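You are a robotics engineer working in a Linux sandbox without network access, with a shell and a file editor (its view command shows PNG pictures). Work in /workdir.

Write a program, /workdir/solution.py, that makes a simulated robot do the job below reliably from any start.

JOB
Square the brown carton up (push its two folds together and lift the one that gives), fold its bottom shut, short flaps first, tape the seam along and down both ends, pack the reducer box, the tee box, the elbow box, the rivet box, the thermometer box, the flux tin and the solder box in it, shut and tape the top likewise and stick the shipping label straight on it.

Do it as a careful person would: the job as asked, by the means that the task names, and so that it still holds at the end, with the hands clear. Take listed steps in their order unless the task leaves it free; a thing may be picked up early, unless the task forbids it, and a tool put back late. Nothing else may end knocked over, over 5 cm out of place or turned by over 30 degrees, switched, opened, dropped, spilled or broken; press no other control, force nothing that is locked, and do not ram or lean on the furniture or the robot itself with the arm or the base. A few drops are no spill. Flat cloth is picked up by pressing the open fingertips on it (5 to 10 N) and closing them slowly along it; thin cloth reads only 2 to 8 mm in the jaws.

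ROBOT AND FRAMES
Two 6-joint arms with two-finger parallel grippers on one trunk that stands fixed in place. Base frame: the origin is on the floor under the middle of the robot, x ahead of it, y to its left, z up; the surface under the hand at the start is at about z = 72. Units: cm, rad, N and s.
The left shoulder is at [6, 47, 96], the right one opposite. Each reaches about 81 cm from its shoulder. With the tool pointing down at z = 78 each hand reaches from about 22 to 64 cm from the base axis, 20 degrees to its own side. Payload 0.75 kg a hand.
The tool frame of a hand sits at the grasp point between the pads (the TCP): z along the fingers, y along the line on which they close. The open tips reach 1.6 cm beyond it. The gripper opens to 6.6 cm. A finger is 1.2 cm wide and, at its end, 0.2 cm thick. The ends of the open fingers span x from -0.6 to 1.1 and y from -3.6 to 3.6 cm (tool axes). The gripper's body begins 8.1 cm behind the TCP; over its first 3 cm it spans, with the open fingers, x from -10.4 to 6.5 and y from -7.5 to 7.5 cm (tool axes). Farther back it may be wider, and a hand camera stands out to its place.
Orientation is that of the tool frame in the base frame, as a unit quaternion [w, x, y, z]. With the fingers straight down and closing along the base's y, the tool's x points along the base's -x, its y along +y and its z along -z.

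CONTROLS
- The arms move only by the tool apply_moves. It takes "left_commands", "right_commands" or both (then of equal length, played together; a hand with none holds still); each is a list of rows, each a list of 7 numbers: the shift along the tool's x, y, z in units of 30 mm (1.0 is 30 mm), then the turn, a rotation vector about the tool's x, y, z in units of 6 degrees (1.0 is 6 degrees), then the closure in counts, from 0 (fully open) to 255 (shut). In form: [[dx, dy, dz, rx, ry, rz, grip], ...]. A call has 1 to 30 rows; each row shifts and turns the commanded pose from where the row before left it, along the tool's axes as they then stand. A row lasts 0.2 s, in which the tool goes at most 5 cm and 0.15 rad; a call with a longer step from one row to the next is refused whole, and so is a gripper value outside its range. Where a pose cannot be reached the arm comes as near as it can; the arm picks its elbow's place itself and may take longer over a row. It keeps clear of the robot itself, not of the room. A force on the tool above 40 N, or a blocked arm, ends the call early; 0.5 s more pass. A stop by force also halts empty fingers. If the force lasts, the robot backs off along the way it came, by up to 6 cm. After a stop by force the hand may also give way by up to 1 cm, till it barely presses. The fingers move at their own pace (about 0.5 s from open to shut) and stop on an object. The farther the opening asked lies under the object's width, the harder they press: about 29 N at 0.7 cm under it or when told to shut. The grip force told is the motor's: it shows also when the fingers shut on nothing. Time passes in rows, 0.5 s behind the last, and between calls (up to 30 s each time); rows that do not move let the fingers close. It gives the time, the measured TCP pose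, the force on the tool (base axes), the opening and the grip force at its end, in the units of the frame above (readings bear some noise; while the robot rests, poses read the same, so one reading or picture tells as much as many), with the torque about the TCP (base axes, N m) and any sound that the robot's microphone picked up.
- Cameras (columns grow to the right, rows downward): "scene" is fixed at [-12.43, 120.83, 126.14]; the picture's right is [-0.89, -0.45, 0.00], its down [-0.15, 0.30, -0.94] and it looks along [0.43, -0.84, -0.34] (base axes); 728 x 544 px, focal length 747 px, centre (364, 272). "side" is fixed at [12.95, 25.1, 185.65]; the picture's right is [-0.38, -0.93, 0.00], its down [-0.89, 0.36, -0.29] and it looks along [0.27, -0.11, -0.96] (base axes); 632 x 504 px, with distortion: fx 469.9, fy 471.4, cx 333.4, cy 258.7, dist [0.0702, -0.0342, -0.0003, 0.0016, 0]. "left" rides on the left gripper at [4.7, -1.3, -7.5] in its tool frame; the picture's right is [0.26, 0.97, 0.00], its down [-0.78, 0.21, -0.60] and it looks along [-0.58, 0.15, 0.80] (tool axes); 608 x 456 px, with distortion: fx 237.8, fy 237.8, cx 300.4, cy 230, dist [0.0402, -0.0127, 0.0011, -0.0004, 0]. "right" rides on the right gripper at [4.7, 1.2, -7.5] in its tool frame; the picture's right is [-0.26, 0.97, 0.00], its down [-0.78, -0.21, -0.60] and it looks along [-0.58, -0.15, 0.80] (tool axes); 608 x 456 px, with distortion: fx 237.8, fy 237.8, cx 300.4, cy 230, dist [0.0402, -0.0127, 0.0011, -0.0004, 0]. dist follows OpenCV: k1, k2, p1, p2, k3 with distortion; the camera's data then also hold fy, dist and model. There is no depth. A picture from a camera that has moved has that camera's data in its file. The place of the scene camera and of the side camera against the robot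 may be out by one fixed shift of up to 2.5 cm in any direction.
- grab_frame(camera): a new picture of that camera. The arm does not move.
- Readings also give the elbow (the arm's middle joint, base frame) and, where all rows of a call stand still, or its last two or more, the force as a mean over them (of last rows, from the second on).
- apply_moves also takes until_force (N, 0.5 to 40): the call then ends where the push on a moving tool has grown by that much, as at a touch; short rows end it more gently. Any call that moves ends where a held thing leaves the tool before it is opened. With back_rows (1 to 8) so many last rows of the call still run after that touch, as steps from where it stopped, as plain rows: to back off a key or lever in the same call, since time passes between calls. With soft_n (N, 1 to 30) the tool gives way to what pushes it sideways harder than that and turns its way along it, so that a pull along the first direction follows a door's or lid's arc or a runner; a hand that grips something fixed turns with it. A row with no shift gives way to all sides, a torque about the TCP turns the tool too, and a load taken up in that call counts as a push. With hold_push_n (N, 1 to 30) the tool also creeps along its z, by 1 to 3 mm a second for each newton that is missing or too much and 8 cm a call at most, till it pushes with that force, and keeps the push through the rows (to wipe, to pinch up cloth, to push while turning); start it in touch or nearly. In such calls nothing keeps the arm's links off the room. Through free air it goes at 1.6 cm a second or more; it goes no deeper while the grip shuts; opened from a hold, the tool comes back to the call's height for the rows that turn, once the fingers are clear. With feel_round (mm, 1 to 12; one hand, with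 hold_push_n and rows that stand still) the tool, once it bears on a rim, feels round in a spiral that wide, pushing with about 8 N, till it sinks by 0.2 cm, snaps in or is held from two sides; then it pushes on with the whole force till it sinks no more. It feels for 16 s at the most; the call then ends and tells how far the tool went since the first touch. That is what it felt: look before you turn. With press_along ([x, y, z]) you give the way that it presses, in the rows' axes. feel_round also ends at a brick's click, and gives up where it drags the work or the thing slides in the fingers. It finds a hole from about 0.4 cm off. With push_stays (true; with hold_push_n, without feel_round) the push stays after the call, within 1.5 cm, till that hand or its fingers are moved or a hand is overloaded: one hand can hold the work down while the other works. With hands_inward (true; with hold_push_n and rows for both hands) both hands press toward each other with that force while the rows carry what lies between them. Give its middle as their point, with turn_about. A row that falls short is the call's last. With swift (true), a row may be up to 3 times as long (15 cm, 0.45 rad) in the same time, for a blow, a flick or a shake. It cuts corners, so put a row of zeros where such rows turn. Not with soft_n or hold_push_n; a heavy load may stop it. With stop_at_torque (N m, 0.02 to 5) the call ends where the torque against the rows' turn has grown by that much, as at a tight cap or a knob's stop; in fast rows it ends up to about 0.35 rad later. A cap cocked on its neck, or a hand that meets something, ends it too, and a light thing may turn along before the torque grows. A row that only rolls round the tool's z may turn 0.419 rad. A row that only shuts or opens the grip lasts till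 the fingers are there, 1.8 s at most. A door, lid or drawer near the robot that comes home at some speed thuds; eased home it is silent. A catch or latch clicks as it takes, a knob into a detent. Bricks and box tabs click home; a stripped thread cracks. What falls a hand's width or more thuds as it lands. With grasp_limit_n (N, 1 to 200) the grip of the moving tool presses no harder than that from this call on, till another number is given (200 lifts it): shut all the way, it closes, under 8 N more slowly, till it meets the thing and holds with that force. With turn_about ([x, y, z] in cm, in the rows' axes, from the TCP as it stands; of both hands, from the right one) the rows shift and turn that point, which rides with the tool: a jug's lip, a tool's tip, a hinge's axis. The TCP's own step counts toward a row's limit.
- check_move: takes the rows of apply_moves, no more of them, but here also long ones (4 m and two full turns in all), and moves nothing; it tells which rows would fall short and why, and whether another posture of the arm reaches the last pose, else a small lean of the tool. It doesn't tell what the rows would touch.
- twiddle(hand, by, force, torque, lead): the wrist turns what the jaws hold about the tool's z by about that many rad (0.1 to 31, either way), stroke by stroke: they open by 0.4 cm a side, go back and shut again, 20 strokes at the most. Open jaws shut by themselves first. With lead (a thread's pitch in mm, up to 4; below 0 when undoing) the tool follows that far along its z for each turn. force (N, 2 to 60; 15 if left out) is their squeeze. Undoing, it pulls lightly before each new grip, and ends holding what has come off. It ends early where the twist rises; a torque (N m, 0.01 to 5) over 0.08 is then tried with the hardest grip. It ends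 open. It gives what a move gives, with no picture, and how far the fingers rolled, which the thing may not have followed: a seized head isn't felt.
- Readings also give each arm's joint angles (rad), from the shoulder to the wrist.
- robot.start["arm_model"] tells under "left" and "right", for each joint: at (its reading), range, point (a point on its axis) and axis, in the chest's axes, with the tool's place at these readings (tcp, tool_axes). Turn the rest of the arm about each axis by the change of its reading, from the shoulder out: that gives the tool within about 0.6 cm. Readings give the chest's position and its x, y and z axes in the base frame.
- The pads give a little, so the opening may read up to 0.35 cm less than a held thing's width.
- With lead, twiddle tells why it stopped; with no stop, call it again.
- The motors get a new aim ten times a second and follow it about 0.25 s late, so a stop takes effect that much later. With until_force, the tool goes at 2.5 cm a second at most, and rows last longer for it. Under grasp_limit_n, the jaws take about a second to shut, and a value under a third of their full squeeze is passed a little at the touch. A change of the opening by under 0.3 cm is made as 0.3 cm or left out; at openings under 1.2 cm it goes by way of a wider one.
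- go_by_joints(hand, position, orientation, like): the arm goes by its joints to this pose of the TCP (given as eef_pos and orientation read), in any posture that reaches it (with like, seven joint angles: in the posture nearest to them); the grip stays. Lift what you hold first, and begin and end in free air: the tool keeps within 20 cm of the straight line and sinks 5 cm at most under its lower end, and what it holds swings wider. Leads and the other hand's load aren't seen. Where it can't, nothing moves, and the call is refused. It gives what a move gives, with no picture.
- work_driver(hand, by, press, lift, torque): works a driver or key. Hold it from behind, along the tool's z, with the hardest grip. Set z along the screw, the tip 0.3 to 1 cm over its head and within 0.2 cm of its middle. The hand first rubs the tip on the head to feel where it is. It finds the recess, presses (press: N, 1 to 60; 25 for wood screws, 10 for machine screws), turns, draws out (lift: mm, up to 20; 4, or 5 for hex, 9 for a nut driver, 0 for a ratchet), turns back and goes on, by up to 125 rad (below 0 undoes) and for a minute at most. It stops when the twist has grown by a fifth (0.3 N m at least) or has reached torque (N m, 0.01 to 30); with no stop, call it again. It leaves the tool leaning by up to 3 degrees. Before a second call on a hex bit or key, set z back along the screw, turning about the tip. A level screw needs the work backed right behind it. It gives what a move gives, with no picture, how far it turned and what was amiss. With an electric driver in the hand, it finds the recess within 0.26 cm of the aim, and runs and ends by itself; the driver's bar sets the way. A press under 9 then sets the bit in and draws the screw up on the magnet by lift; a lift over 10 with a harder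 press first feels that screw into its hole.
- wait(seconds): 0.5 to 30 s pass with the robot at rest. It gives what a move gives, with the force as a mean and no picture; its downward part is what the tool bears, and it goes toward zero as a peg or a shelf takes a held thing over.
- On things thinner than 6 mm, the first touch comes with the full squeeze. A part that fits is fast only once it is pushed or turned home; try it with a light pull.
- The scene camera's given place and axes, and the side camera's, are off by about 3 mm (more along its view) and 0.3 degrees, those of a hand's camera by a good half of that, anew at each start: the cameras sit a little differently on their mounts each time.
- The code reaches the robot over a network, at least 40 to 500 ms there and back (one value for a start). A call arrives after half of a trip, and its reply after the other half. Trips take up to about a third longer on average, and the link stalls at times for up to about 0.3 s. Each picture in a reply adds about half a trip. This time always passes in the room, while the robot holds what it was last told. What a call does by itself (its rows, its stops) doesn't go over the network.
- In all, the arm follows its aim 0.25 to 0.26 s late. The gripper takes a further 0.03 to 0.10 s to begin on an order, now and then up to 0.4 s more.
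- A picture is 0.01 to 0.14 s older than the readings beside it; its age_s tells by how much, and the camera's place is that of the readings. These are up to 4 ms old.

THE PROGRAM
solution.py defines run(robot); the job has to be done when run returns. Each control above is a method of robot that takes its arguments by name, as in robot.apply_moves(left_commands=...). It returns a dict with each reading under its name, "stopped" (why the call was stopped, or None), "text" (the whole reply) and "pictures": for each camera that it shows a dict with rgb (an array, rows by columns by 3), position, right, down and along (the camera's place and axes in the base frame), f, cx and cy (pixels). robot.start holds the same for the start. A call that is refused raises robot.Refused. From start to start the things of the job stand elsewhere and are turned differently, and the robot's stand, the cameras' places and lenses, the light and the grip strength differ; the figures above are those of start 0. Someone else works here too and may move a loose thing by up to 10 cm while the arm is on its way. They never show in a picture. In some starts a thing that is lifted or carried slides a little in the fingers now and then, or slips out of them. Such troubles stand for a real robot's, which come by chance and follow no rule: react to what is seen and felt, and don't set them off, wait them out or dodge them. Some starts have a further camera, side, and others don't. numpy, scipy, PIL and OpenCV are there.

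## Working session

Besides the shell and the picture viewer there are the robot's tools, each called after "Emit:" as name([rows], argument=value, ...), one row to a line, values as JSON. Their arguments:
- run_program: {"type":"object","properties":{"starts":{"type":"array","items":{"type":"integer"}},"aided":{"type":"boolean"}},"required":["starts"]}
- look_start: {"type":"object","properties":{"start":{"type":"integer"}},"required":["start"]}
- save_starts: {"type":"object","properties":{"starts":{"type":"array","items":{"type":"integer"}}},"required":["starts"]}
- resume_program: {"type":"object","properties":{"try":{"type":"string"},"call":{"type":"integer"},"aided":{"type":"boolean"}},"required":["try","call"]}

Start 0 reads:
clock: 0.0
left_eef_pos: [40.48, 42.01, 99.6]
left_orientation: [-0.007, 0.001, 1.0, 0.002]
left_wrist_force: [0.0, 0.2, 0.3]
left_wrist_torque: [-0.02, -0.02, -0.02]
left_opening: 6.6
left_grasp_force: 0.0
left_joint angles: [0.145, -0.003, 0.0, 1.791, -0.002, 1.37, 0.143]
left_elbow: [11.82, 46.22, 125.98]
right_eef_pos: [28.62, -3.64, 106.96]
right_orientation: [-0.004, -0.003, 1.0, -0.007]
right_wrist_force: [-0.1, -0.8, -0.7]
right_wrist_torque: [-0.03, 0.0, -0.02]
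right_opening: 6.6
right_grasp_force: 0.1
right_joint angles: [1.091, 0.531, 0.0, 0.768, 0.0, 1.859, 1.086]
right_elbow: [15.39, -29.0, 118.9]
chest position: [0.0, -0.01, 95.98]
chest axes: [[1.0, 0.0, 0.0], [0.0, 1.0, 0.0], [0.0, 0.0, 1.0]]
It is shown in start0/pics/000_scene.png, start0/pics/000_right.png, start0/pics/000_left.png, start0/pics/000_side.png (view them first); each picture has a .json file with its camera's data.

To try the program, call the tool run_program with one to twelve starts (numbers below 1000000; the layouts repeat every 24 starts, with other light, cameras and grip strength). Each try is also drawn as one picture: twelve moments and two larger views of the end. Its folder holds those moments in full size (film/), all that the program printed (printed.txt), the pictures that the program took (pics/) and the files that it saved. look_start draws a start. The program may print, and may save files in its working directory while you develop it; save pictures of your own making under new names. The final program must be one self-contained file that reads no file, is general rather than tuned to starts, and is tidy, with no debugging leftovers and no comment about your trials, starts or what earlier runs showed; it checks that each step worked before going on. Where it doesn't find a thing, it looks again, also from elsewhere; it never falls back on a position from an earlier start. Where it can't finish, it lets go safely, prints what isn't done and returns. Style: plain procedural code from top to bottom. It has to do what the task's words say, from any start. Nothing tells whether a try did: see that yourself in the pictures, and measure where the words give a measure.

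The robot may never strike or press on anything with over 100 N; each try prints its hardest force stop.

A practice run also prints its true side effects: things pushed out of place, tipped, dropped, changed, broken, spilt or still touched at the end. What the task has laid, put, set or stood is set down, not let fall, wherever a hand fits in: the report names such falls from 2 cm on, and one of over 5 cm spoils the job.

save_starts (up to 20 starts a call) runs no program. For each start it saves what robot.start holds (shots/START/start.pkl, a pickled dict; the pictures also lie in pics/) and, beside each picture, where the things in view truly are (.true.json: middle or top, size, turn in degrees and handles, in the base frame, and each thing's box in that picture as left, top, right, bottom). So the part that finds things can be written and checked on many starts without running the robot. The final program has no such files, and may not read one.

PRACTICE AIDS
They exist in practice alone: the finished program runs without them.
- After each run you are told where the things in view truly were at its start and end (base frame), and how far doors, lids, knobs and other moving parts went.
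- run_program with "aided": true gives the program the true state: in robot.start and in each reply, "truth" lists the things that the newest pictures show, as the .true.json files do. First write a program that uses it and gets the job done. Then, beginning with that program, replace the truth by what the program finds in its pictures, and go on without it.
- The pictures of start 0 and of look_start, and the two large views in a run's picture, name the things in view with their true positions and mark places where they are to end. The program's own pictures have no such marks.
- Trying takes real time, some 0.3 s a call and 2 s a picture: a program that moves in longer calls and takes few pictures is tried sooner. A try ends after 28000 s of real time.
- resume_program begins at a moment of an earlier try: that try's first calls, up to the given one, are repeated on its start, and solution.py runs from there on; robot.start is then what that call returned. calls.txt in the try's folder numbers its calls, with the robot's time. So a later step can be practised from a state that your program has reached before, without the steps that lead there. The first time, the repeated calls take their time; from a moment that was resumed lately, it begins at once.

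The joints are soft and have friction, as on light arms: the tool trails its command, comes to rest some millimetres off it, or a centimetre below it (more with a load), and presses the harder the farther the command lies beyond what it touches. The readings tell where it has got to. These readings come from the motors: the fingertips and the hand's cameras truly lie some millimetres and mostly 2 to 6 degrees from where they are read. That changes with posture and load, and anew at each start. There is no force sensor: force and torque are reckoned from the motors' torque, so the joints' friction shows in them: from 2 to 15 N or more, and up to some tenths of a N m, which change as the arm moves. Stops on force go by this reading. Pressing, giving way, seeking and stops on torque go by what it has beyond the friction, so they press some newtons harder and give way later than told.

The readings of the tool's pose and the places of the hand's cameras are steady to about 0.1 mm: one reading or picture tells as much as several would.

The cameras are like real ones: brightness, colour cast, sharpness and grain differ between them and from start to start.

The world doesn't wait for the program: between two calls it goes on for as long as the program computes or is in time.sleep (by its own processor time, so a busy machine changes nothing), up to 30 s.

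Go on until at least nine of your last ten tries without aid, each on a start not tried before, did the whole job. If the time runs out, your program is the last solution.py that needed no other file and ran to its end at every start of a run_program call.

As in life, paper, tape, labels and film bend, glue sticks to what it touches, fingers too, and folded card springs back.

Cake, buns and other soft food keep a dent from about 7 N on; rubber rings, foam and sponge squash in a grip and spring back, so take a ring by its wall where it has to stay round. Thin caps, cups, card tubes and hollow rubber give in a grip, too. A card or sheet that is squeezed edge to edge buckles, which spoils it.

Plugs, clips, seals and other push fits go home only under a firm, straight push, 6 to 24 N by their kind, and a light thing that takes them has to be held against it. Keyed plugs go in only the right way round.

```bash
cd /workdir; ls -laR . | head -60; nproc; free -g; python3 --version
```

```text
.:
total 16
drwxr-xr-x  4 agent agent 4096 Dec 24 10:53 .
drwxr-xr-x 22 root  root  4096 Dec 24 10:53 ..
drwxr-xr-x  2 agent agent 4096 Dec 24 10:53 pics
drwxr-xr-x  3 agent agent 4096 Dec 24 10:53 start0

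./pics:
total 8
drwxr-xr-x 2 agent agent 4096 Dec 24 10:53 .
drwxr-xr-x 4 agent agent 4096 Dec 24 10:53 ..

./start0:
total 12
drwxr-xr-x 3 agent agent 4096 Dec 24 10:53 .
drwxr-xr-x 4 agent agent 4096 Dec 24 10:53 ..
drwxr-xr-x 2 agent agent 4096 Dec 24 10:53 pics

./start0/pics:
total 1788
drwxr-xr-x 2 agent agent   4096 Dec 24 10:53 .
drwxr-xr-x 3 agent agent   4096 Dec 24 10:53 ..
-rw-r--r-- 1 agent agent    274 Jan  1  1970 000_left.json
-rw-r--r-- 1 agent agent 372735 Jan  1  1970 000_left.png
-rw-r--r-- 1 agent agent    277 Jan  1  1970 000_right.json
-rw-r--r-- 1 agent agent 442539 Jan  1  1970 000_right.png
-rw-r--r-- 1 agent agent    197 Jan  1  1970 000_scene.json
-rw-r--r-- 1 agent agent 507921 Jan  1  1970 000_scene.png
-rw-r--r-- 1 agent agent    273 Jan  1  1970 000_side.json
-rw-r--r-- 1 agent agent 472818 Jan  1  1970 000_side.png
2
               total        used        free      shared  buff/cache   available
Mem:               3           0           3           0           0           3
Swap:              0           0           0
Python 3.13.15
```

View /workdir/start0/pics/000_scene.png

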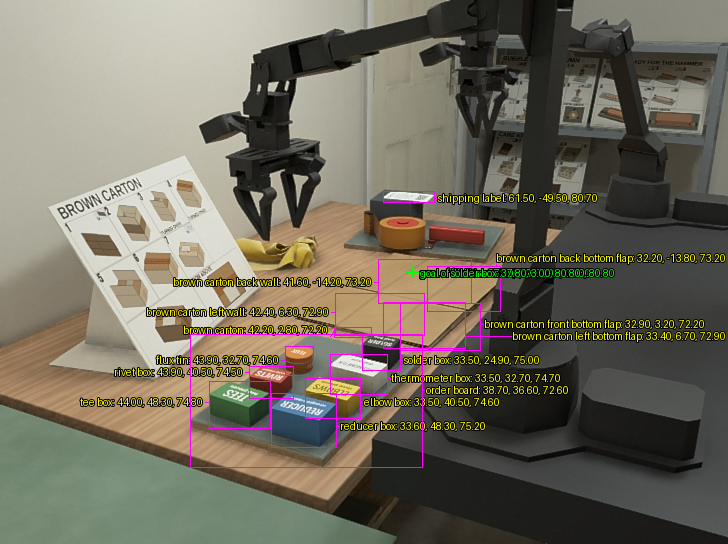

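View /workdir/start0/pics/000_side.png

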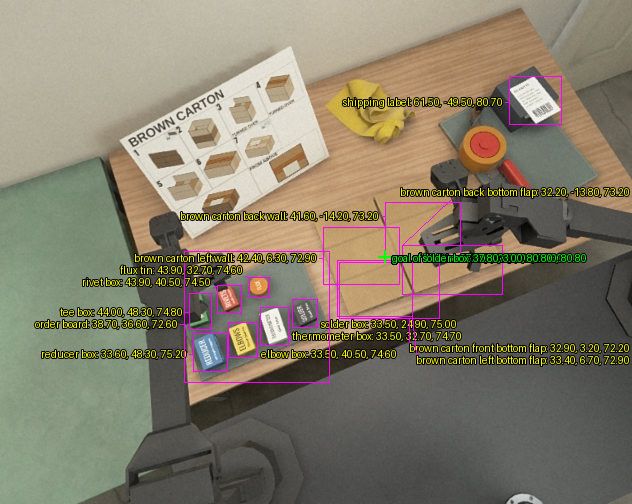

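View /workdir/start0/pics/000_left.png

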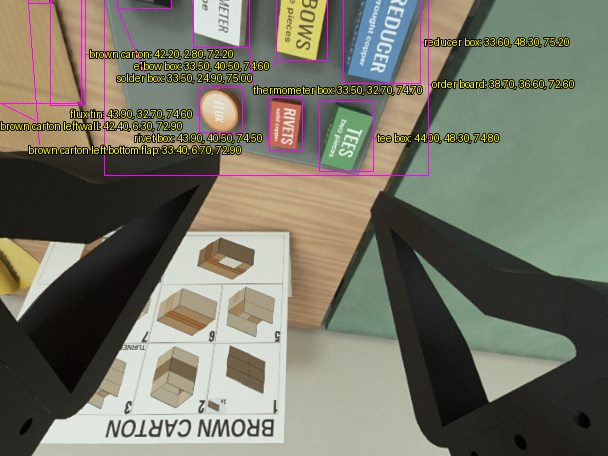

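View /workdir/start0/pics/000_right.png

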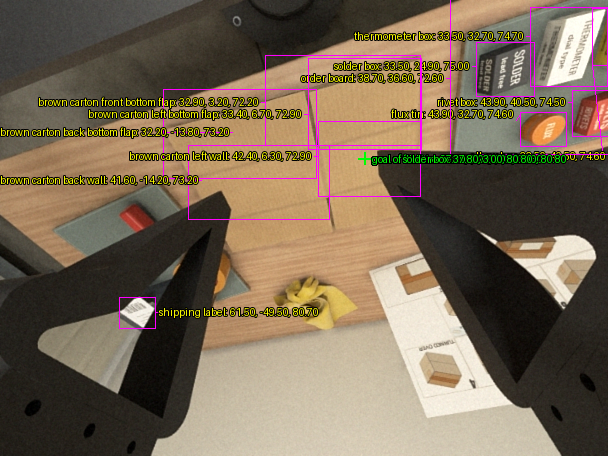

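Emit:
save_starts(starts=[0,1,2,3,4,5,6,7,8,9,10,11,12,13,14,15,16,17,18,19])

```text
shots/0: start.pkl, pics/000_scene.true.json, pics/000_right.true.json, pics/000_left.true.json, pics/000_side.true.json
shots/1: start.pkl, pics/000_scene.true.json, pics/000_right.true.json, pics/000_left.true.json, pics/000_side.true.json
shots/2: start.pkl, pics/000_scene.true.json, pics/000_right.true.json, pics/000_left.true.json, pics/000_side.true.json
shots/3: start.pkl, pics/000_scene.true.json, pics/000_right.true.json, pics/000_left.true.json, pics/000_side.true.json
shots/4: start.pkl, pics/000_scene.true.json, pics/000_right.true.json, pics/000_left.true.json, pics/000_side.true.json
shots/5: start.pkl, pics/000_scene.true.json, pics/000_right.true.json, pics/000_left.true.json, pics/000_side.true.json
shots/6: start.pkl, pics/000_scene.true.json, pics/000_right.true.json, pics/000_left.true.json, pics/000_side.true.json
shots/7: start.pkl, pics/000_scene.true.json, pics/000_right.true.json, pics/000_left.true.json, pics/000_side.true.json
shots/8: start.pkl, pics/000_scene.true.json, pics/000_right.true.json, pics/000_left.true.json, pics/000_side.true.json
shots/9: start.pkl, pics/000_scene.true.json, pics/000_right.true.json, pics/000_left.true.json, pics/000_side.true.json
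shots/10: start.pkl, pics/000_scene.true.json, pics/000_right.true.json, pics/000_left.true.json, pics/000_side.true.json
shots/11: start.pkl, pics/000_scene.true.json, pics/000_right.true.json, pics/000_left.true.json, pics/000_side.true.json
shots/12: start.pkl, pics/000_scene.true.json, pics/000_right.true.json, pics/000_left.true.json, pics/000_side.true.json
shots/13: start.pkl, pics/000_scene.true.json, pics/000_right.true.json, pics/000_left.true.json, pics/000_side.true.json
shots/14: start.pkl, pics/000_scene.true.json, pics/000_right.true.json, pics/000_left.true.json, pics/000_side.true.json
shots/15: start.pkl, pics/000_scene.true.json, pics/000_right.true.json, pics/000_left.true.json, pics/000_side.true.json
shots/16: start.pkl, pics/000_scene.true.json, pics/000_right.true.json, pics/000_left.true.json, pics/000_side.true.json
shots/17: start.pkl, pics/000_scene.true.json, pics/000_right.true.json, pics/000_left.true.json, pics/000_side.true.json
shots/18: start.pkl, pics/000_scene.true.json, pics/000_right.true.json, pics/000_left.true.json, pics/000_side.true.json
shots/19: start.pkl, pics/000_scene.true.json, pics/000_right.true.json, pics/000_left.true.json, pics/000_side.true.json
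```

```bash
cd /workdir; ls; ls shots shots/0 shots/0/pics; cat shots/0/pics/*scene.true.json; cat start0/pics/*.json
```

```text
pics
shots
start0
shots:
0
1
10
11
12
13
14
15
16
17
18
19
2
3
4
5
6
7
8
9

shots/0:
pics
start.pkl

shots/0/pics:
000_left.json
000_left.png
000_left.true.json
000_right.json
000_right.png
000_right.true.json
000_scene.json
000_scene.png
000_scene.true.json
000_side.json
000_side.png
000_side.true.json
{"time_s": 0.0, "things": [{"name": "brown carton", "centre": [42.2, 2.8, 72.2], "size": [24.0, 10.1, 0.4], "yaw": -92.0, "tilt": 0, "foot_top_z": [72.0, 72.3], "box": [334, 327, 371, 337]}, {"name": "reducer box", "centre": [33.6, 48.3, 75.2], "size": [7.2, 4.6, 4.0], "yaw": 2.0, "tilt": 0, "foot_top_z": [73.2, 77.2], "box": [271, 393, 336, 447]}, {"name": "brown carton inside", "top": [37.8, 3.0, 80.8], "size": [22.8, 15.8], "yaw": -92.0}, {"name": "tee box", "centre": [44.0, 48.3, 74.8], "size": [7.0, 4.4, 3.2], "yaw": -3.0, "tilt": 0, "foot_top_z": [73.2, 76.4], "box": [209, 381, 270, 428]}, {"name": "elbow box", "centre": [33.5, 40.5, 74.6], "size": [6.6, 4.2, 2.8], "yaw": 1.0, "tilt": 0, "foot_top_z": [73.2, 76.0], "box": [305, 378, 360, 418]}, {"name": "rivet box", "centre": [43.9, 40.5, 74.5], "size": [5.2, 3.6, 2.6], "yaw": 4.0, "tilt": 0, "foot_top_z": [73.2, 75.8], "box": [249, 366, 293, 398]}, {"name": "thermometer box", "centre": [33.5, 32.7, 74.7], "size": [7.4, 4.4, 3.0], "yaw": -2.0, "tilt": 0, "foot_top_z": [73.2, 76.2], "box": [330, 354, 387, 394]}, {"name": "flux tin", "centre": [43.9, 32.7, 74.6], "size": [4.4, 4.4, 2.8], "yaw": 0.0, "tilt": 0, "foot_top_z": [73.2, 76.0], "box": [285, 346, 313, 375]}, {"name": "solder box", "centre": [33.5, 24.9, 75.0], "size": [4.8, 4.4, 3.6], "yaw": 3.0, "tilt": 0, "foot_top_z": [73.2, 76.8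], "box": [362, 334, 400, 370]}, {"name": "shipping label", "centre": [61.5, -49.5, 80.7], "size": [7.6, 11.4, 0.0], "yaw": -83.0, "tilt": 0, "foot_top_z": [80.6, 80.8], "box": [383, 191, 434, 202]}, {"name": "order board", "centre": [38.7, 36.6, 72.6], "size": [21.0, 32.0, 1.2], "yaw": 0.0, "tilt": 0, "foot_top_z": [72.0, 73.2], "box": [190, 334, 422, 467]}, {"name": "brown carton front bottom flap", "centre": [32.9, 3.2, 72.2], "handles": [[29.5, 7.2, 72.2]], "moves": "turns", "axis": [0.04, 1.0, 0.0], "pivot": [37.2, 3.0, 72.2], "now": 0.0, "shut_open": [90.0, 0.0], "box": [400, 303, 480, 350]}, {"name": "brown carton back bottom flap", "centre": [32.2, -13.8, 73.2], "handles": [[28.6, -17.6, 73.2]], "moves": "turns", "axis": [-0.04, -1.0, 0.0], "pivot": [36.6, -14.0, 73.2], "now": 0.0, "shut_open": [90.0, 0.0], "box": [427, 266, 500, 311]}, {"name": "brown carton left bottom flap", "centre": [33.4, 6.7, 72.9], "handles": [[29.8, 4.1, 73.0]], "moves": "turns", "axis": [-0.04, -1.0, 0.03], "pivot": [37.7, 6.5, 72.9], "now": 0.0, "shut_open": [90.0, 0.0], "box": [383, 302, 465, 348]}, {"name": "brown carton back wall", "centre": [41.6, -14.2, 73.2], "moves": "turns", "axis": [-1.0, 0.04, 0.0], "pivot": [41.2, -26.2, 73.0], "now": 178.0, "shut_open": [90.0, 0.0], "box": [378, 259, 471, 303]}, {"name": "brown carton left wall", "centre": [42.4, 6.3, 72.9], "moves": "turns", "axis": [-1.0, 0.04, 0.0], "pivot": [42.1, -2.2, 73.0], "now": 2.0, "shut_open": [90.0, 0.0], "box": [335, 293, 424, 335]}]}{"position": [35.89, 40.69, 107.18], "right": [-0.256, 0.9666, 0.0089], "down": [0.7843, 0.2024, 0.5865], "along": [0.5651, 0.1571, -0.8099], "f": 237.8, "cx": 300.4, "cy": 230.0, "fy": 237.8, "dist": [0.0402, -0.0127, 0.0011, -0.0004, 0], "model": "radial", "age_s": 0.049}{"position":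 [23.86, -2.26, 114.53], "right": [0.2499, 0.9682, -0.0132], "down": [0.7807, -0.1934, 0.5942], "along": [0.5727, -0.1589, -0.8042], "f": 237.8, "cx": 300.4, "cy": 230.0, "fy": 237.8, "dist": [0.0402, -0.0127, 0.0011, -0.0004, 0], "model": "radial", "age_s": 0.056}{"position": [-12.43, 120.83, 126.14], "right": [-0.8915, -0.453, 0.0], "down": [-0.1522, 0.2995, -0.9419], "along": [0.4267, -0.8397, -0.336], "f": 747.3, "cx": 364.0, "cy": 272.0, "age_s": 0.074}{"position": [12.95, 25.1, 185.65], "right": [-0.3786, -0.9256, 0.0], "down": [-0.8868, 0.3628, -0.2863], "along": [0.265, -0.1084, -0.9582], "f": 469.9, "cx": 333.4, "cy": 258.7, "fy": 471.4, "dist": [0.0702, -0.0342, -0.0003, 0.0016, 0], "model": "radial", "age_s": 0.06}
```

Emit:
save_starts(starts=[20,21,22,23,24,25,26,27,28,29,30,31,32,33,34,35,36,37,38,39])

```text
shots/20: start.pkl, pics/000_scene.true.json, pics/000_right.true.json, pics/000_left.true.json, pics/000_side.true.json
shots/21: start.pkl, pics/000_scene.true.json, pics/000_right.true.json, pics/000_left.true.json, pics/000_side.true.json
shots/22: start.pkl, pics/000_scene.true.json, pics/000_right.true.json, pics/000_left.true.json, pics/000_side.true.json
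shots/23: start.pkl, pics/000_scene.true.json, pics/000_right.true.json, pics/000_left.true.json, pics/000_side.true.json
shots/24: start.pkl, pics/000_scene.true.json, pics/000_right.true.json, pics/000_left.true.json, pics/000_side.true.json
shots/25: start.pkl, pics/000_scene.true.json, pics/000_right.true.json, pics/000_left.true.json, pics/000_side.true.json
shots/26: start.pkl, pics/000_scene.true.json, pics/000_right.true.json, pics/000_left.true.json, pics/000_side.true.json
shots/27: start.pkl, pics/000_scene.true.json, pics/000_right.true.json, pics/000_left.true.json, pics/000_side.true.json
shots/28: start.pkl, pics/000_scene.true.json, pics/000_right.true.json, pics/000_left.true.json, pics/000_side.true.json
shots/29: start.pkl, pics/000_scene.true.json, pics/000_right.true.json, pics/000_left.true.json, pics/000_side.true.json
shots/30: start.pkl, pics/000_scene.true.json, pics/000_right.true.json, pics/000_left.true.json, pics/000_side.true.json
shots/31: start.pkl, pics/000_scene.true.json, pics/000_right.true.json, pics/000_left.true.json, pics/000_side.true.json
shots/32: start.pkl, pics/000_scene.true.json, pics/000_right.true.json, pics/000_left.true.json, pics/000_side.true.json
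shots/33: start.pkl, pics/000_scene.true.json, pics/000_right.true.json, pics/000_left.true.json, pics/000_side.true.json
shots/34: start.pkl, pics/000_scene.true.json, pics/000_right.true.json, pics/000_left.true.json, pics/000_side.true.json
shots/35: start.pkl, pics/000_scene.true.json, pics/000_right.true.json, pics/000_left.true.json, pics/000_side.true.json
shots/36: start.pkl, pics/000_scene.true.json, pics/000_right.true.json, pics/000_left.true.json, pics/000_side.true.json
shots/37: start.pkl, pics/000_scene.true.json, pics/000_right.true.json, pics/000_left.true.json, pics/000_side.true.json
shots/38: start.pkl, pics/000_scene.true.json, pics/000_right.true.json, pics/000_left.true.json, pics/000_side.true.json
shots/39: start.pkl, pics/000_scene.true.json, pics/000_right.true.json, pics/000_left.true.json, pics/000_side.true.json
```

```bash
cd /workdir; cat > /tmp/a.py <<'E'
import pickle,json,glob
s=pickle.load(open('shots/0/start.pkl','rb'))
for k,v in s.items():
    if k=='pictures': print(k,{c:list(p.keys()) for c,p in v.items()})
    else: print(k,repr(v)[:2500])
E
python3 /tmp/a.py; pip list 2>/dev/null; which gcc g++ cc
```

```text
stopped None
text 'clock: 0.0\nleft_eef_pos: [40.48, 42.01, 99.6]\nleft_orientation: [-0.007, 0.001, 1.0, 0.002]\nleft_wrist_force: [0.0, 0.2, 0.3]\nleft_wrist_torque: [-0.02, -0.02, -0.02]\nleft_opening: 6.6\nleft_grasp_force: 0.0\nleft_joint angles: [0.145, -0.003, 0.0, 1.791, -0.002, 1.37, 0.143]\nleft_elbow: [11.82, 46.22, 125.98]\nright_eef_pos: [28.62, -3.64, 106.96]\nright_orientation: [-0.004, -0.003, 1.0, -0.007]\nright_wrist_force: [-0.1, -0.8, -0.7]\nright_wrist_torque: [-0.03, 0.0, -0.02]\nright_opening: 6.6\nright_grasp_force: 0.1\nright_joint angles: [1.091, 0.531, 0.0, 0.768, 0.0, 1.859, 1.086]\nright_elbow: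 [15.39, -29.0, 118.9]\nchest position: [0.0, -0.01, 95.98]\nchest axes: [[1.0, 0.0, 0.0], [0.0, 1.0, 0.0], [0.0, 0.0, 1.0]]'
clock 0.0
left_eef_pos [40.48, 42.01, 99.6]
left_orientation [-0.007, 0.001, 1.0, 0.002]
left_wrist_force [0.0, 0.2, 0.3]
left_wrist_torque [-0.02, -0.02, -0.02]
left_opening 6.6
left_grasp_force 0.0
left_joint angles [0.145, -0.003, 0.0, 1.791, -0.002, 1.37, 0.143]
left_elbow [11.82, 46.22, 125.98]
right_eef_pos [28.62, -3.64, 106.96]
right_orientation [-0.004, -0.003, 1.0, -0.007]
right_wrist_force [-0.1, -0.8, -0.7]
right_wrist_torque [-0.03, 0.0, -0.02]
right_opening 6.6
right_grasp_force 0.1
right_joint angles [1.091, 0.531, 0.0, 0.768, 0.0, 1.859, 1.086]
right_elbow [15.39, -29.0, 118.9]
chest position [0.0, -0.01, 95.98]
chest axes [[1.0, 0.0, 0.0], [0.0, 1.0, 0.0], [0.0, 0.0, 1.0]]
pictures {'scene': ['position', 'right', 'down', 'along', 'f', 'cx', 'cy', 'age_s', 'rgb'], 'right': ['position', 'right', 'down', 'along', 'f', 'cx', 'cy', 'fy', 'dist', 'model', 'age_s', 'rgb'], 'left': ['position', 'right', 'down', 'along', 'f', 'cx', 'cy', 'fy', 'dist', 'model', 'age_s', 'rgb'], 'side': ['position', 'right', 'down', 'along', 'f', 'cx', 'cy', 'fy', 'dist', 'model', 'age_s', 'rgb']}
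arm_model {'left': {'at': [0.14504, -0.00332, 0.0, 1.79106, -0.00192, 1.36973, 0.14364], 'range': [[-3.05433, 3.05433], [-1.81514, 1.22173], [0.0, 0.0], [0.03491, 3.10669], [-3.05433, 3.05433], [-1.8326, 2.19911], [-3.05433, 3.05433]], 'point': [[6.0, 47.0, -4.8], [6.0, 47.0, 0.0], [6.0, 47.0, 0.0], [11.79, 46.15, 30.02], [31.12, 43.33, 25.72], [40.78, 41.92, 23.56], [40.62, 41.96, 13.09]], 'axis': [[0.0, 0.0, -1.0], [0.1445, 0.9895, 0.0], [0.0, 0.0, 0.0], [0.1445, 0.9895, 0.0], [-0.9663, 0.1411, 0.2152], [0.1449, 0.9894, 0.0019], [0.0155, -0.0042, 0.9999]], 'slides': [False, False, False, False, False, False, False], 'tcp': [40.48, 42.0, 3.59], 'tool_axes': [[-0.9999, 0.001, 0.0147], [0.0011, 1.0, 0.0042], [-0.0147, 0.0042, -0.9999]]}, 'right': {'at': [1.09013, 0.53058, 0.0, 0.76812, 0.00035, 1.85843, 1.08472], 'range': [[-3.05433, 3.05433], [-1.81514, 1.22173], [0.0, 0.0], [0.03491, 3.10669], [-3.05433, 3.05433], [-1.8326, 2.19911], [-3.05433, 3.05433]], 'point': [[6.0, -47.0, -4.81], [6.0, -47.0, 0.0], [6.0, -47.0, 0.0], [15.39, -28.99, 22.86], [24.3, -11.9, 28.24], [28.75, -3.36, 30.93], [28.67, -3.51, 20.45]], 'axis': [[0.0, 0.0, 1.0], [-0.8867, 0.4623, 0.0], [0.0, 0.0, 0.0], [-0.8867, 0.4623, 0.0], [0.4453, 0.8541, 0.2688], [-0.8868, 0.4622, 0.0003], [-0.0074, -0.0136, -0.9999]], 'slides': [False, False, False, False, False, False, False], 'tcp': [28.61, -3.63, 10.95], 'tool_axes': [[-1.0, -0.0047, 0.0067], [-0.0048, 0.9999, -0.0136], [-0.0066, -0.0136, -0.9999]]}}which: no gcc in (/usr/local/sbin:/usr/local/bin:/usr/sbin:/usr/bin:/sbin:/bin)
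which: no g++ in (/usr/local/sbin:/usr/local/bin:/usr/sbin:/usr/bin:/sbin:/bin)
which: no cc in (/usr/local/sbin:/usr/local/bin:/usr/sbin:/usr/bin:/sbin:/bin)
```

```bash
cd /workdir; python3 -c "
import numpy, scipy, cv2, PIL; print(numpy.__version__, scipy.__version__, cv2.__version__, PIL.__version__)
try:
    import matplotlib; print('mpl')
except Exception as e: print(e)
"
cat > /tmp/a.py <<'E'
import pickle,json,glob
import numpy as np
for i in range(40):
    s=pickle.load(open(f'shots/{i}/start.pkl','rb'))
    T={}
    for f in glob.glob(f'shots/{i}/pics/*.true.json'):
        for t in json.load(open(f))['things']: T[t['name']]=t
    def g(n):
        t=T.get(n)
        if not t: return '-'
        return f"{t.get('centre',t.get('top'))} {t.get('yaw')}"
    print(i,'side' in s['pictures'],'cart',g('brown carton'),T['brown carton inside']['size'],'lab',g('shipping label'),'board',g('order board'),len(T))
E
python3 /tmp/a.py
```

```text
2.3.5 1.16.1 4.12.0 12.3.0
No module named 'matplotlib'
0 True cart [42.2, 2.8, 72.2] -92.0 [22.8, 15.8] lab [61.5, -49.5, 80.7] -83.0 board [38.7, 36.6, 72.6] 0.0 16
1 True cart [38.5, 14.0, 72.2] -90.0 [22.8, 15.8] lab [49.0, -39.0, 80.7] -90.0 board [44.6, 51.5, 72.6] -148.0 16
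2 True cart [49.9, 16.2, 72.2] -95.0 [22.8, 15.8] lab [61.6, -34.2, 80.7] -91.0 board [46.4, 44.0, 72.6] 92.0 16
3 True cart [37.1, 11.9, 72.2] -84.0 [22.8, 15.8] lab [55.3, -36.5, 80.7] -78.0 board - 16
4 True cart [46.3, 18.2, 72.2] -100.0 [22.8, 15.8] lab [64.9, -33.1, 80.7] -91.0 board - 16
5 True cart [33.0, 3.1, 72.2] -74.0 [22.8, 15.8] lab [49.2, -49.0, 80.7] -88.0 board - 16
6 True cart [36.8, 12.4, 72.2] -85.0 [22.8, 15.8] lab [54.6, -35.8, 80.7] -77.0 board - 16
7 True cart [38.5, 9.0, 72.2] -90.0 [22.8, 15.8] lab [49.0, -44.0, 80.7] -90.0 board [40.9, 38.0, 72.6] -73.0 16
8 True cart [45.4, 2.7, 72.2] -90.0 [22.8, 15.8] lab [54.9, -49.4, 80.7] -80.0 board [38.8, 34.4, 72.6] 7.0 16
9 True cart [39.0, 9.9, 72.2] -83.0 [22.8, 15.8] lab [51.5, -43.3, 80.7] -87.0 board - 16
10 True cart [43.3, 18.3, 72.2] -86.0 [22.8, 15.8] lab [54.3, -33.7, 80.7] -94.0 board [45.6, 51.7, 72.6] 36.0 16
11 True cart [45.8, 3.1, 72.2] -96.0 [22.8, 15.8] lab [50.8, -47.9, 80.7] -89.0 board - 16
12 True cart [43.8, 10.4, 72.2] -97.0 [22.8, 15.8] lab [61.3, -42.4, 80.7] -91.0 board - 16
13 True cart [45.1, 2.8, 72.2] -112.0 [22.8, 15.8] lab [56.3, -49.1, 80.7] -71.0 board [43.5, 38.9, 72.6] 88.0 16
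14 True cart [39.9, 3.9, 72.2] -81.0 [22.8, 15.8] lab [60.3, -46.3, 80.7] -90.0 board [49.3, 36.5, 72.6] -128.0 16
15 True cart [45.1, 7.8, 72.2] -88.0 [22.8, 15.8] lab [54.9, -43.6, 80.7] -94.0 board [50.2, 36.4, 72.6] 101.0 16
16 True cart [42.2, 13.8, 72.2] -87.0 [22.8, 15.8] lab [52.8, -39.1, 80.7] -95.0 board [44.0, 38.7, 72.6] -90.0 16
17 True cart [34.8, 14.7, 72.2] -87.0 [22.8, 15.8] lab [54.7, -38.8, 80.7] -81.0 board - 16
18 True cart [40.9, 8.8, 72.2] -79.0 [22.8, 15.8] lab [55.5, -41.5, 80.7] -74.0 board - 16
19 True cart [46.0, 13.7, 72.2] -96.0 [22.8, 15.8] lab [56.6, -37.8, 80.7] -97.0 board - 16
20 True cart [37.7, 13.1, 72.2] -74.0 [22.8, 15.8] lab [55.7, -39.3, 80.7] -82.0 board - 16
21 True cart [38.4, -1.0, 72.2] -96.0 [22.8, 15.8] lab [56.3, -50.5, 80.7] -71.0 board - 16
22 True cart [48.0, 5.2, 72.2] -126.0 [22.8, 15.8] lab [54.4, -49.3, 80.7] -84.0 board [45.2, 39.0, 72.6] 127.0 16
23 True cart [35.5, 17.5, 72.2] -88.0 [22.8, 15.8] lab [54.2, -34.0, 80.7] -92.0 board - 16
24 True cart [42.2, 2.8, 72.2] -92.0 [22.8, 15.8] lab [61.6, -49.4, 80.7] -83.0 board [38.7, 36.6, 72.6] 0.0 16
25 True cart [38.5, 14.0, 72.2] -90.0 [22.8, 15.8] lab [49.0, -39.0, 80.7] -90.0 board [44.6, 51.5, 72.6] -148.0 16
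26 True cart [49.9, 16.2, 72.2] -95.0 [22.8, 15.8] lab [61.6, -34.2, 80.7] -91.0 board [46.4, 44.0, 72.6] 92.0 16
27 True cart [37.1, 11.9, 72.2] -84.0 [22.8, 15.8] lab [55.3, -36.5, 80.7] -78.0 board - 16
28 True cart [46.3, 18.2, 72.2] -100.0 [22.8, 15.8] lab [64.9, -33.1, 80.7] -91.0 board - 16
29 True cart [33.0, 3.1, 72.2] -74.0 [22.8, 15.8] lab [49.2, -49.0, 80.7] -88.0 board [46.1, 39.6, 72.6] 6.0 16
30 True cart [36.8, 12.4, 72.2] -85.0 [22.8, 15.8] lab [54.6, -35.8, 80.7] -77.0 board [40.0, 50.6, 72.6] -151.0 16
31 True cart [38.5, 9.0, 72.2] -90.0 [22.8, 15.8] lab [49.0, -44.0, 80.7] -90.0 board - 16
32 True cart [45.4, 2.7, 72.2] -90.0 [22.8, 15.8] lab [54.9, -49.4, 80.7] -80.0 board [38.8, 34.4, 72.6] 7.0 16
33 True cart [39.0, 9.9, 72.2] -83.0 [22.8, 15.8] lab [51.5, -43.3, 80.7] -87.0 board - 16
34 True cart [43.3, 18.3, 72.2] -86.0 [22.8, 15.8] lab [54.3, -33.8, 80.7] -94.0 board [45.6, 51.7, 72.6] 36.0 16
35 True cart [45.8, 3.1, 72.2] -96.0 [22.8, 15.8] lab [50.8, -47.9, 80.7] -89.0 board [51.4, 30.8, 72.6] -105.0 16
36 True cart [43.8, 10.4, 72.2] -97.0 [22.8, 15.8] lab [61.3, -42.4, 80.7] -91.0 board [43.4, 40.2, 72.6] 68.0 16
37 True cart [45.1, 2.8, 72.2] -112.0 [22.8, 15.8] lab [56.3, -49.1, 80.7] -71.0 board [43.5, 38.9, 72.6] 88.0 16
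38 True cart [39.9, 3.9, 72.2] -81.0 [22.8, 15.8] lab [60.3, -46.3, 80.7] -90.0 board [49.3, 36.5, 72.6] -128.0 16
39 True cart [45.1, 7.8, 72.2] -88.0 [22.8, 15.8] lab [54.9, -43.6, 80.7] -94.0 board - 16
```

```bash
cd /workdir; cat > /tmp/a.py <<'E'
from PIL import Image
W=Image.new('RGB',(474*4,378*3))
for i in range(12):
    im=Image.open(f'shots/{i}/pics/000_side.png').resize((474,378))
    W.paste(im,((i%4)*474,(i//4)*378))
W.save('/tmp/m.png')
E
python3 /tmp/a.py
```

```text
(no output)
```

View /tmp/m.png

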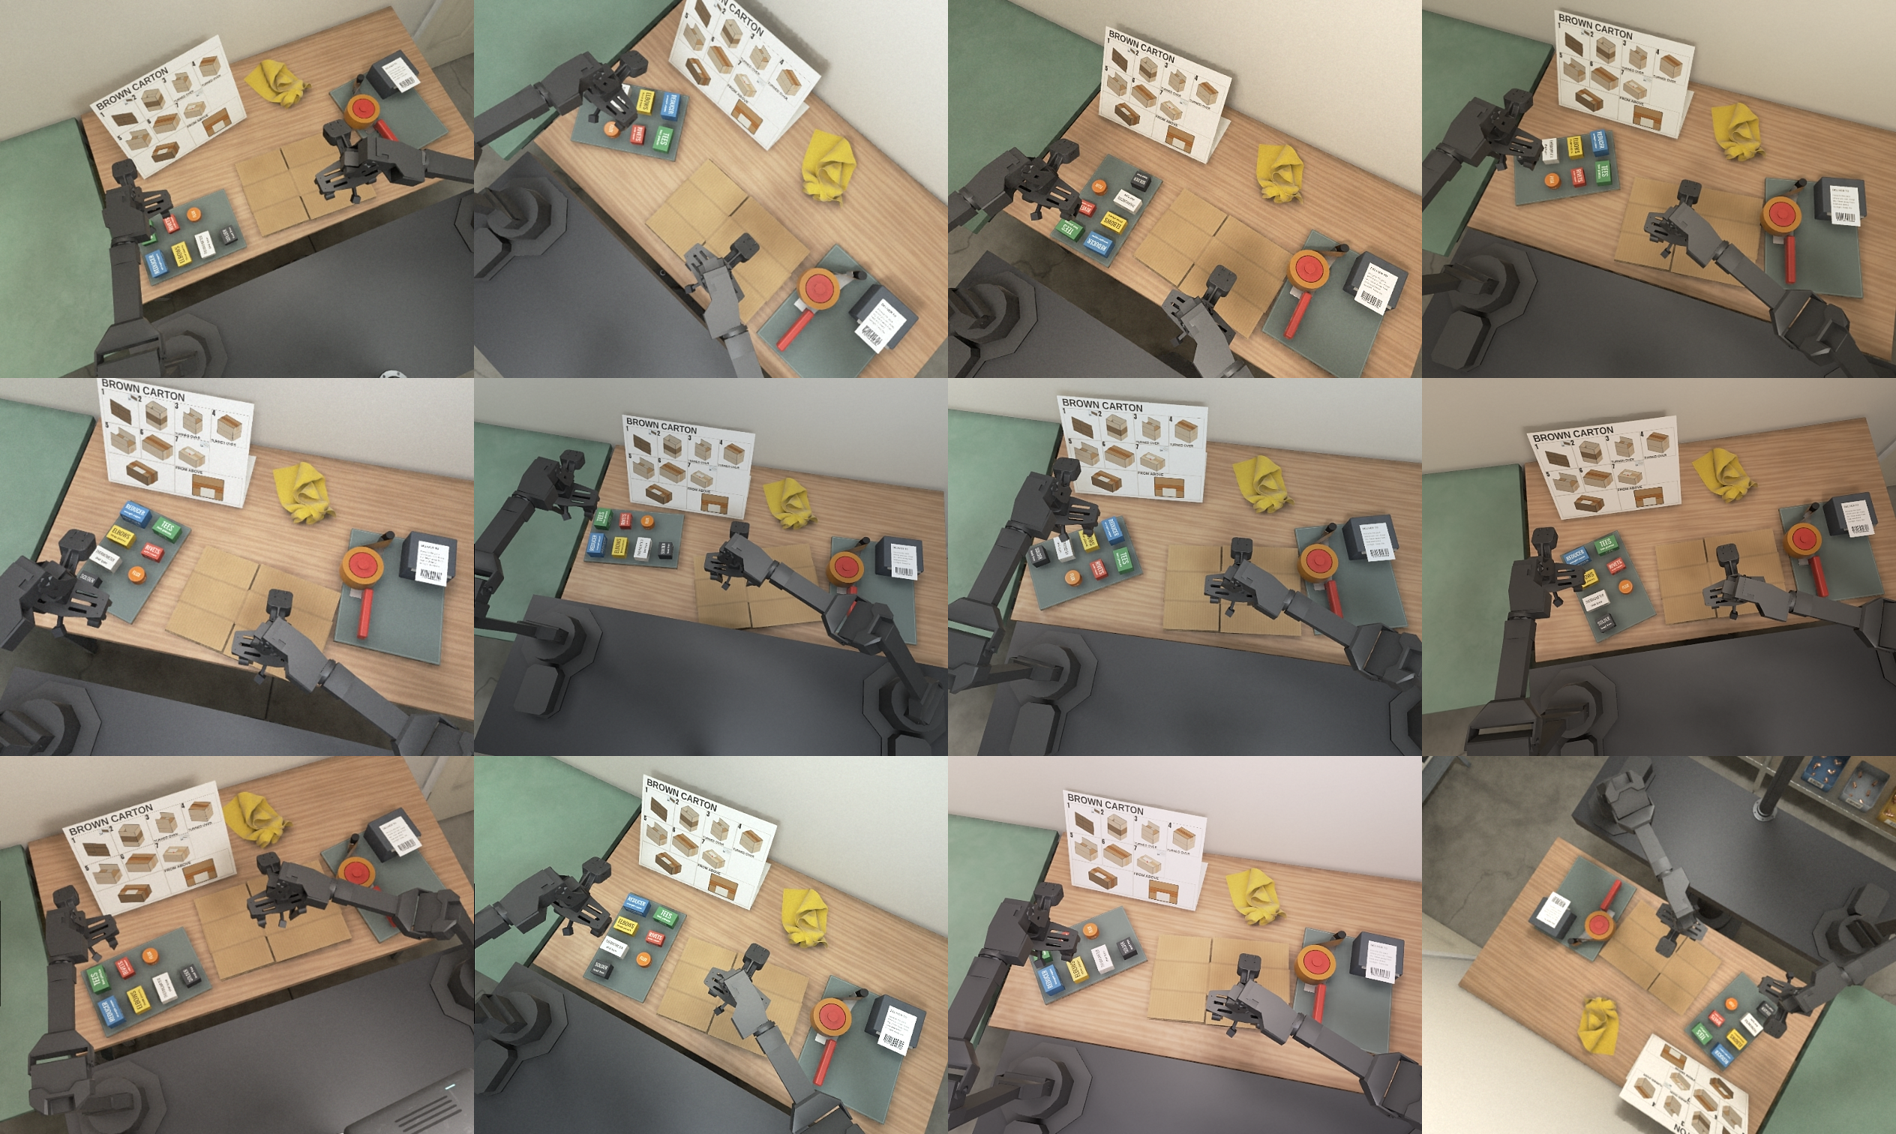

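```bash
mkdir -p /workdir/dev; cd /workdir; cat > dev/lib0.py <<'E'
import numpy as np, cv2, time, pickle
from scipy.spatial.transform import Rotation as Rot
np.set_printoptions(precision=2, suppress=True, linewidth=160)
def q2R(q): return Rot.from_quat([q[1],q[2],q[3],q[0]]).as_matrix()
def R2q(R):
    q=Rot.from_matrix(R).as_quat(); return [float(q[3]),float(q[0]),float(q[1]),float(q[2])]
def rot(ax,deg): return Rot.from_euler(ax,deg,degrees=True).as_matrix()
DOWN=np.diag([-1.,1,-1])
def pose(r,h): return np.array(r[h+'_eef_pos']),q2R(r[h+'_orientation'])
def rows_to(p0,R0,p1,R1,grip,step=3.0,ang=0.12,n=None):
    rv=Rot.from_matrix(R0.T@R1).as_rotvec()
    if n is None: n=max(1,int(np.ceil(max(np.linalg.norm(p1-p0)/step,np.linalg.norm(rv)/ang))))
    rows=[];R=R0
    for i in range(n):
        d=R.T@(p1-p0)/n
        rows.append([*map(float,d/3),*map(float,rv/n/np.radians(6)),grip])
        R=R@Rot.from_rotvec(rv/n).as_matrix()
    return rows
E
cat dev/lib0.py > solution.py; cat >> solution.py <<'E'
def run(robot):
    r=robot.start
    print([k for k in dir(robot) if not k.startswith('_')])
    print(r.get('truth'))
    def go(h,p,R,grip=0):
        nonlocal r
        p0,R0=pose(r,h)
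        rows=rows_to(p0,R0,np.array(p,float),R,grip)
        t=time.time()
        r=robot.apply_moves(**{h+'_commands':rows})
        p1,R1=pose(r,h)
        print(h,p,'->',p1,np.degrees(Rot.from_matrix(R1@R.T).as_rotvec()),r[h+'_wrist_force'],r['stopped'],list(r['pictures']),r['clock'],time.time()-t)
    go('right',[40,-30,100],DOWN)
    print(r['text'])
    for i in range(3):
        r=robot.apply_moves(right_commands=[[0,0,0,0,0,0,0]])
        print(r['right_eef_pos'],r['clock'])
    g=robot.grab_frame(camera='right'); print(g['text'],list(g.keys()))
    go('right',[42,-32,88],DOWN@rot('y',-0))
    robot.grab_frame(camera='right')
    go('right',[55,-32,90],DOWN@rot('y',0))
    robot.grab_frame(camera='right')
    go('left',[48,25,97],DOWN@rot('y',-45))
    robot.grab_frame(camera='left')
    go('left',[54,25,93],DOWN@rot('y',-45))
    robot.grab_frame(camera='left')
    go('left',[54,15,93],DOWN@rot('y',-45))
    robot.grab_frame(camera='left')
    print(robot.check_move(left_commands=[[0,0,3,0,0,0,0],[0,0,30,0,0,0,0]]))
E
```

```text
(no output)
```

Emit:
run_program(starts=[0], aided=true)

```text
start 0: the program ran to its end; ended at 14 s after 16 calls; force stops 0; side effects: none; picture: runs/003_start0/film.png
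truly, at the start (base frame, cm): brown carton middle [42.2, 2.8, 72.2], turned -92.0 degrees; reducer box middle [33.6, 48.3, 75.2], turned 2.0 degrees; brown carton inside top [37.8, 3.0, 80.8], turned -92.0 degrees; tee box middle [44.0, 48.3, 74.8], turned -3.0 degrees; elbow box middle [33.5, 40.5, 74.6], turned 1.0 degrees; rivet box middle [43.9, 40.5, 74.5], turned 4.0 degrees; thermometer box middle [33.5, 32.7, 74.7], turned -2.0 degrees; flux tin middle [43.9, 32.7, 74.6], turned 0.0 degrees; solder box middle [33.5, 24.9, 75.0], turned 3.0 degrees; shipping label middle [61.5, -49.5, 80.7], turned -83.0 degrees; order board middle [38.7, 36.6, 72.6], turned 0.0 degrees; brown carton front bottom flap middle [32.9, 3.2, 72.2], turned to 0.0 degrees (shut 90.0, open 0.0); brown carton back bottom flap middle [32.2, -13.8, 73.2], turned to 0.0 degrees (shut 90.0, open 0.0); brown carton left bottom flap middle [33.4, 6.7, 72.9], turned to 0.0 degrees (shut 90.0, open 0.0); brown carton back wall middle [41.6, -14.2, 73.2], turned to 178.0 degrees (shut 90.0, open 0.0); brown carton left wall middle [42.4, 6.3, 72.9], turned to 2.0 degrees (shut 90.0, open 0.0)
truly, at the end (base frame, cm): brown carton middle [42.2, 2.8, 72.2], turned -92.0 degrees; reducer box middle [33.6, 48.3, 75.2], turned 2.0 degrees; brown carton inside top [37.8, 3.0, 80.8], turned -92.0 degrees; tee box middle [44.0, 48.3, 74.8], turned -3.0 degrees; elbow box middle [33.5, 40.5, 74.6], turned 1.0 degrees; rivet box middle [43.9, 40.5, 74.5], turned 4.0 degrees; thermometer box middle [33.5, 32.7, 74.7], turned -2.0 degrees; flux tin middle [43.9, 32.7, 74.6], turned 0.0 degrees; solder box middle [33.5, 24.9, 75.0], turned 3.0 degrees; shipping label middle [61.5, -49.5, 80.7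], turned -83.0 degrees; red tape gun middle [52.4, -34.7, 76.1], turned 7.0 degrees; tape board middle [53.7, -43.4, 72.6], turned -83.0 degrees; brown carton left top flap middle [51.4, 6.0, 72.9], turned to 0.0 degrees (shut 90.0, open 0.0); brown carton right top flap middle [50.5, -18.0, 72.5], turned to -0.0 degrees (shut 90.0, open 0.0); label feeder middle [64.1, -49.1, 76.9], turned -83.0 degrees; brown carton front top flap middle [51.6, 2.5, 72.2], turned to 0.0 degrees (shut 90.0, open 0.0)
truly, parts that move: brown carton front bottom flap turns from 90 (shut) to 0 (open) degrees: 0 at the start, 0 to 0 on the way, 0 at the end; brown carton back bottom flap turns from 90 (shut) to 0 (open) degrees: 0 at the start, 0 to 0 on the way, 0 at the end; brown carton left bottom flap turns from 90 (shut) to 0 (open) degrees: 0 at the start, 0 to 0 on the way, 0 at the end; brown carton back wall turns from 90 (shut) to 0 (open) degrees: 178 at the start, 178 to 178 on the way, 178 at the end; brown carton left wall turns from 90 (shut) to 0 (open) degrees: 2 at the start, 2 to 2 on the way, 2 at the end; brown carton back top flap turns from 90 (shut) to 0 (open) degrees: 0 at the start, 0 to 0 on the way, 0 at the end; brown carton right bottom flap turns from 90 (shut) to 0 (open) degrees: -0 at the start, -0 to -0 on the way, -0 at the end; brown carton right wall turns from 90 (shut) to 0 (open) degrees: 2 at the start, 2 to 2 on the way, 2 at the end
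 is at the shoulder); short by 77.7 cm and 0.0 rad; no clear posture reaches the last pose from here)', 'truth': [{'name': 'brown carton', 'centre': [42.2, 2.8, 72.2], 'size': [24.0, 10.1, 0.4], 'yaw': -92.0, 'tilt': 0, 'foot_top_z': [72.0, 72.3]}, {'name': 'reducer box', 'centre': [33.6, 48.3, 75.2], 'size': [7.2, 4.6, 4.0], 'yaw': 2.0, 'tilt': 0, 'foot_top_z': [73.2, 77.2]}, {'name': 'brown carton inside', 'top': [37.8, 3.0, 80.8], 'size': [22.8, 15.8], 'yaw': -92.0}, {'name': 'tee box', 'centre': [44.0, 48.3, 74.8], 'size': [7.0, 4.4, 3.2], 'yaw': -3.0, 'tilt': 0, 'foot_top_z': [73.2, 76.4]}, {'name': 'elbow box', 'centre': [33.5, 40.5, 74.6], 'size': [6.6, 4.2, 2.8], 'yaw': 1.0, 'tilt': 0, 'foot_top_z': [73.2, 76.0]}, {'name': 'rivet box', 'centre': [43.9, 40.5, 74.5], 'size': [5.2, 3.6, 2.6], 'yaw': 4.0, 'tilt': 0, 'foot_top_z': [73.2, 75.8]}, {'name': 'thermometer box', 'centre': [33.5, 32.7, 74.7], 'size': [7.4, 4.4, 3.0], 'yaw': -2.0, 'tilt': 0, 'foot_top_z': [73.2, 76.2]}, {'name': 'flux tin', 'centre': [43.9, 32.7, 74.6], 'size': [4.4, 4.4, 2.8], 'yaw': 0.0, 'tilt': 0, 'foot_top_z': [73.2, 76.0]}, {'name': 'solder box', 'centre': [33.5, 24.9, 75.0], 'size': [4.8, 4.4, 3.6], 'yaw': 3.0, 'tilt': 0, 'foot_top_z': [73.2, 76.8]}, {'name': 'shipping label', 'centre': [61.5, -49.5, 80.7], 'size': [7.6, 11.4, 0.0], 'yaw': -83.0, 'tilt': 0, 'foot_top_z': [80.6, 80.8]}, {'name': 'red tape gun', 'centre': [52.4, -34.7, 76.1], 'size': [30.7, 12.5, 5.8], 'yaw': 7.0, 'tilt': 0, 'foot_top_z': [73.2, 79.0], 'handles': [[43.3, -37.6, 76.1]]}, {'name': 'tape board', 'centre': [53.7, -43.4, 72.6], 'size': [27.0, 34.0, 1.2], 'yaw': -83.0, 'tilt': 0, 'foot_top_z': [72.0, 73.2]}, {'name': 'brown carton left top flap', 'centre': [51.4, 6.0, 72.9], 'handles': [[54.8, 5.9, 72.9]], 'moves':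 'turns', 'axis': [0.04, 1.0, -0.03], 'pivot': [47.0, 6.2, 72.9], 'now': 0.0, 'shut_open': [90.0, 0.0]}, {'name': 'brown carton right top flap', 'centre': [50.5, -18.0, 72.5], 'handles': [[53.9, -18.1, 72.5]], 'moves': 'turns', 'axis': [-0.04, -1.0, 0.03], 'pivot': [46.2, -17.8, 72.5], 'now': -0.0, 'shut_open': [90.0, 0.0]}, {'name': 'label feeder', 'centre': [64.1, -49.1, 76.9], 'size': [12.0, 11.8, 7.5], 'yaw': -83.0, 'tilt': 0, 'foot_top_z': [73.2, 80.7]}, {'name': 'brown carton front top flap', 'centre': [51.6, 2.5, 72.2], 'handles': [[55.1, 2.3, 72.2]], 'moves': 'turns', 'axis': [-0.04, -1.0, 0.0], 'pivot': [47.3, 2.6, 72.2], 'now': 0.0, 'shut_open': [90.0, 0.0]}], 'pictures': {}}
```

```bash
cd /workdir; ls -R runs/003_start0; tail -n +3 runs/003_start0/printed.txt | cut -c1-500; head -1 runs/003_start0/printed.txt; cat runs/003_start0/calls.txt | cut -c1-200
```

```text
runs/003_start0:
calls.txt
film
film.png
pics
printed.txt
solution.py

runs/003_start0/film:
00_0s.png
01_0s.png
02_5s.png
03_5s.png
04_5s.png
05_5s.png
06_10s.png
07_10s.png
08_10s.png
09_10s.png
10_14s.png
11_14s.png

runs/003_start0/pics:
000_left.json
000_left.png
000_right.json
000_right.png
000_scene.json
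000_scene.png
000_side.json
000_side.png
006_right.json
006_right.png
008_right.json
008_right.png
010_right.json
010_right.png
013_left.json
013_left.png
015_left.json
015_left.png
017_left.json
017_left.png
right [40, -30, 100] -> [ 39.99 -29.91  99.59] [ 0.11  1.15 -0.23] [5.7, 3.9, 1.4] None [] 2.6 2.647949695587158
clock: 2.6
left_eef_pos: [40.48, 42.04, 99.58]
left_orientation: [-0.007, 0.001, 1.0, 0.003]
left_wrist_force: [2.6, -0.7, 1.7]
left_wrist_torque: [0.0, 0.12, -0.02]
left_opening: 6.6
left_grasp_force: 0.0
left_joint angles: [0.145, -0.003, 0.0, 1.792, -0.003, 1.368, 0.143]
left_elbow: [11.82, 46.22, 125.98]
right_eef_pos: [39.99, -29.91, 99.59]
right_orientation: [-0.01, 0.002, 1.0, 0.001]
right_wrist_force: [5.7, 3.9, 1.4]
right_wrist_torque: [-0.11, 0.11, 0.01]
right_opening: 6.6
right_grasp_force: 0.1
right_joint angles: [0.461, 0.099, 0.0, 1.663, 0.01, 1.396, 0.461]
right_elbow: [14.01, -43.0, 125.3]
right joints allow a turn about the tool's z of: [2.443, -3.491]
chest position: [0.0, -0.01, 95.98]
chest axes: [[1.0, 0.0, 0.0], [0.0, 1.0, 0.0], [0.0, 0.0, 1.0]]
[39.97, -29.91, 99.57] 3.4
[39.96, -29.92, 99.57] 4.2
[39.96, -29.92, 99.57] 5.0
taken ['stopped', 'text', 'taken', 'truth', 'pictures']
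right [42, -32, 88] -> [ 42.17 -31.7   88.92] [ 0.69 -1.38  0.  ] [1.0, 0.0, 2.3] None [] 6.6 1.6618309020996094
right [55, -32, 90] -> [ 54.83 -32.17  89.33] [-0.11  0.57  0.23] [-7.6, -1.7, -0.9] None [] 8.3 1.7322776317596436
left [48, 25, 97] -> [48.11 25.13 97.39] [-0.26 -0.13  0.63] [-0.7, 0.5, 1.5] None [] 10.5 2.584897518157959
left [54, 25, 93] -> [53.63 25.08 92.67] [ 0.6   0.44 -0.25] [-5.1, 2.9, 1.5] None [] 11.9 1.1420462131500244
left [54, 15, 93] -> [54.23 14.85 92.92] [ 0.22 -0.28 -0.53] [-5.8, 4.6, 0.1] None [] 13.4 1.4263184070587158
{'stopped': None, 'text': 'left hand would fall short: row 2 (row 2: joint 2 at its end (1 is at the shoulder); short by 77.7 cm and 0.0 rad; no clear posture reaches the last pose from here)', 'left hand would fall short': 'row 2 (row 2: joint 2 at its end (1 is at the shoulder); short by 77.7 cm and 0.0 rad; no clear posture reaches the last pose from here)', 'truth': [{'name': 'brown carton', 'centre': [42.2, 2.8, 72.2], 'size': [24.0, 10.1, 0.4], 'yaw': -92.0, 'tilt': 0, 'foot_top_z': [72.0,
['Refused', 'start']
1 2.6 s apply_moves
2 3.4 s apply_moves
3 4.2 s apply_moves
4 5.0 s apply_moves
5 5.1 s grab_frame
6 6.6 s apply_moves
7 6.7 s grab_frame
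8 8.3 s apply_moves
9 8.4 s grab_frame
10 10.5 s apply_moves
11 10.6 s grab_frame
12 11.9 s apply_moves
13 11.9 s grab_frame
14 13.4 s apply_moves
15 13.5 s grab_frame
16 13.7 s check_move
```

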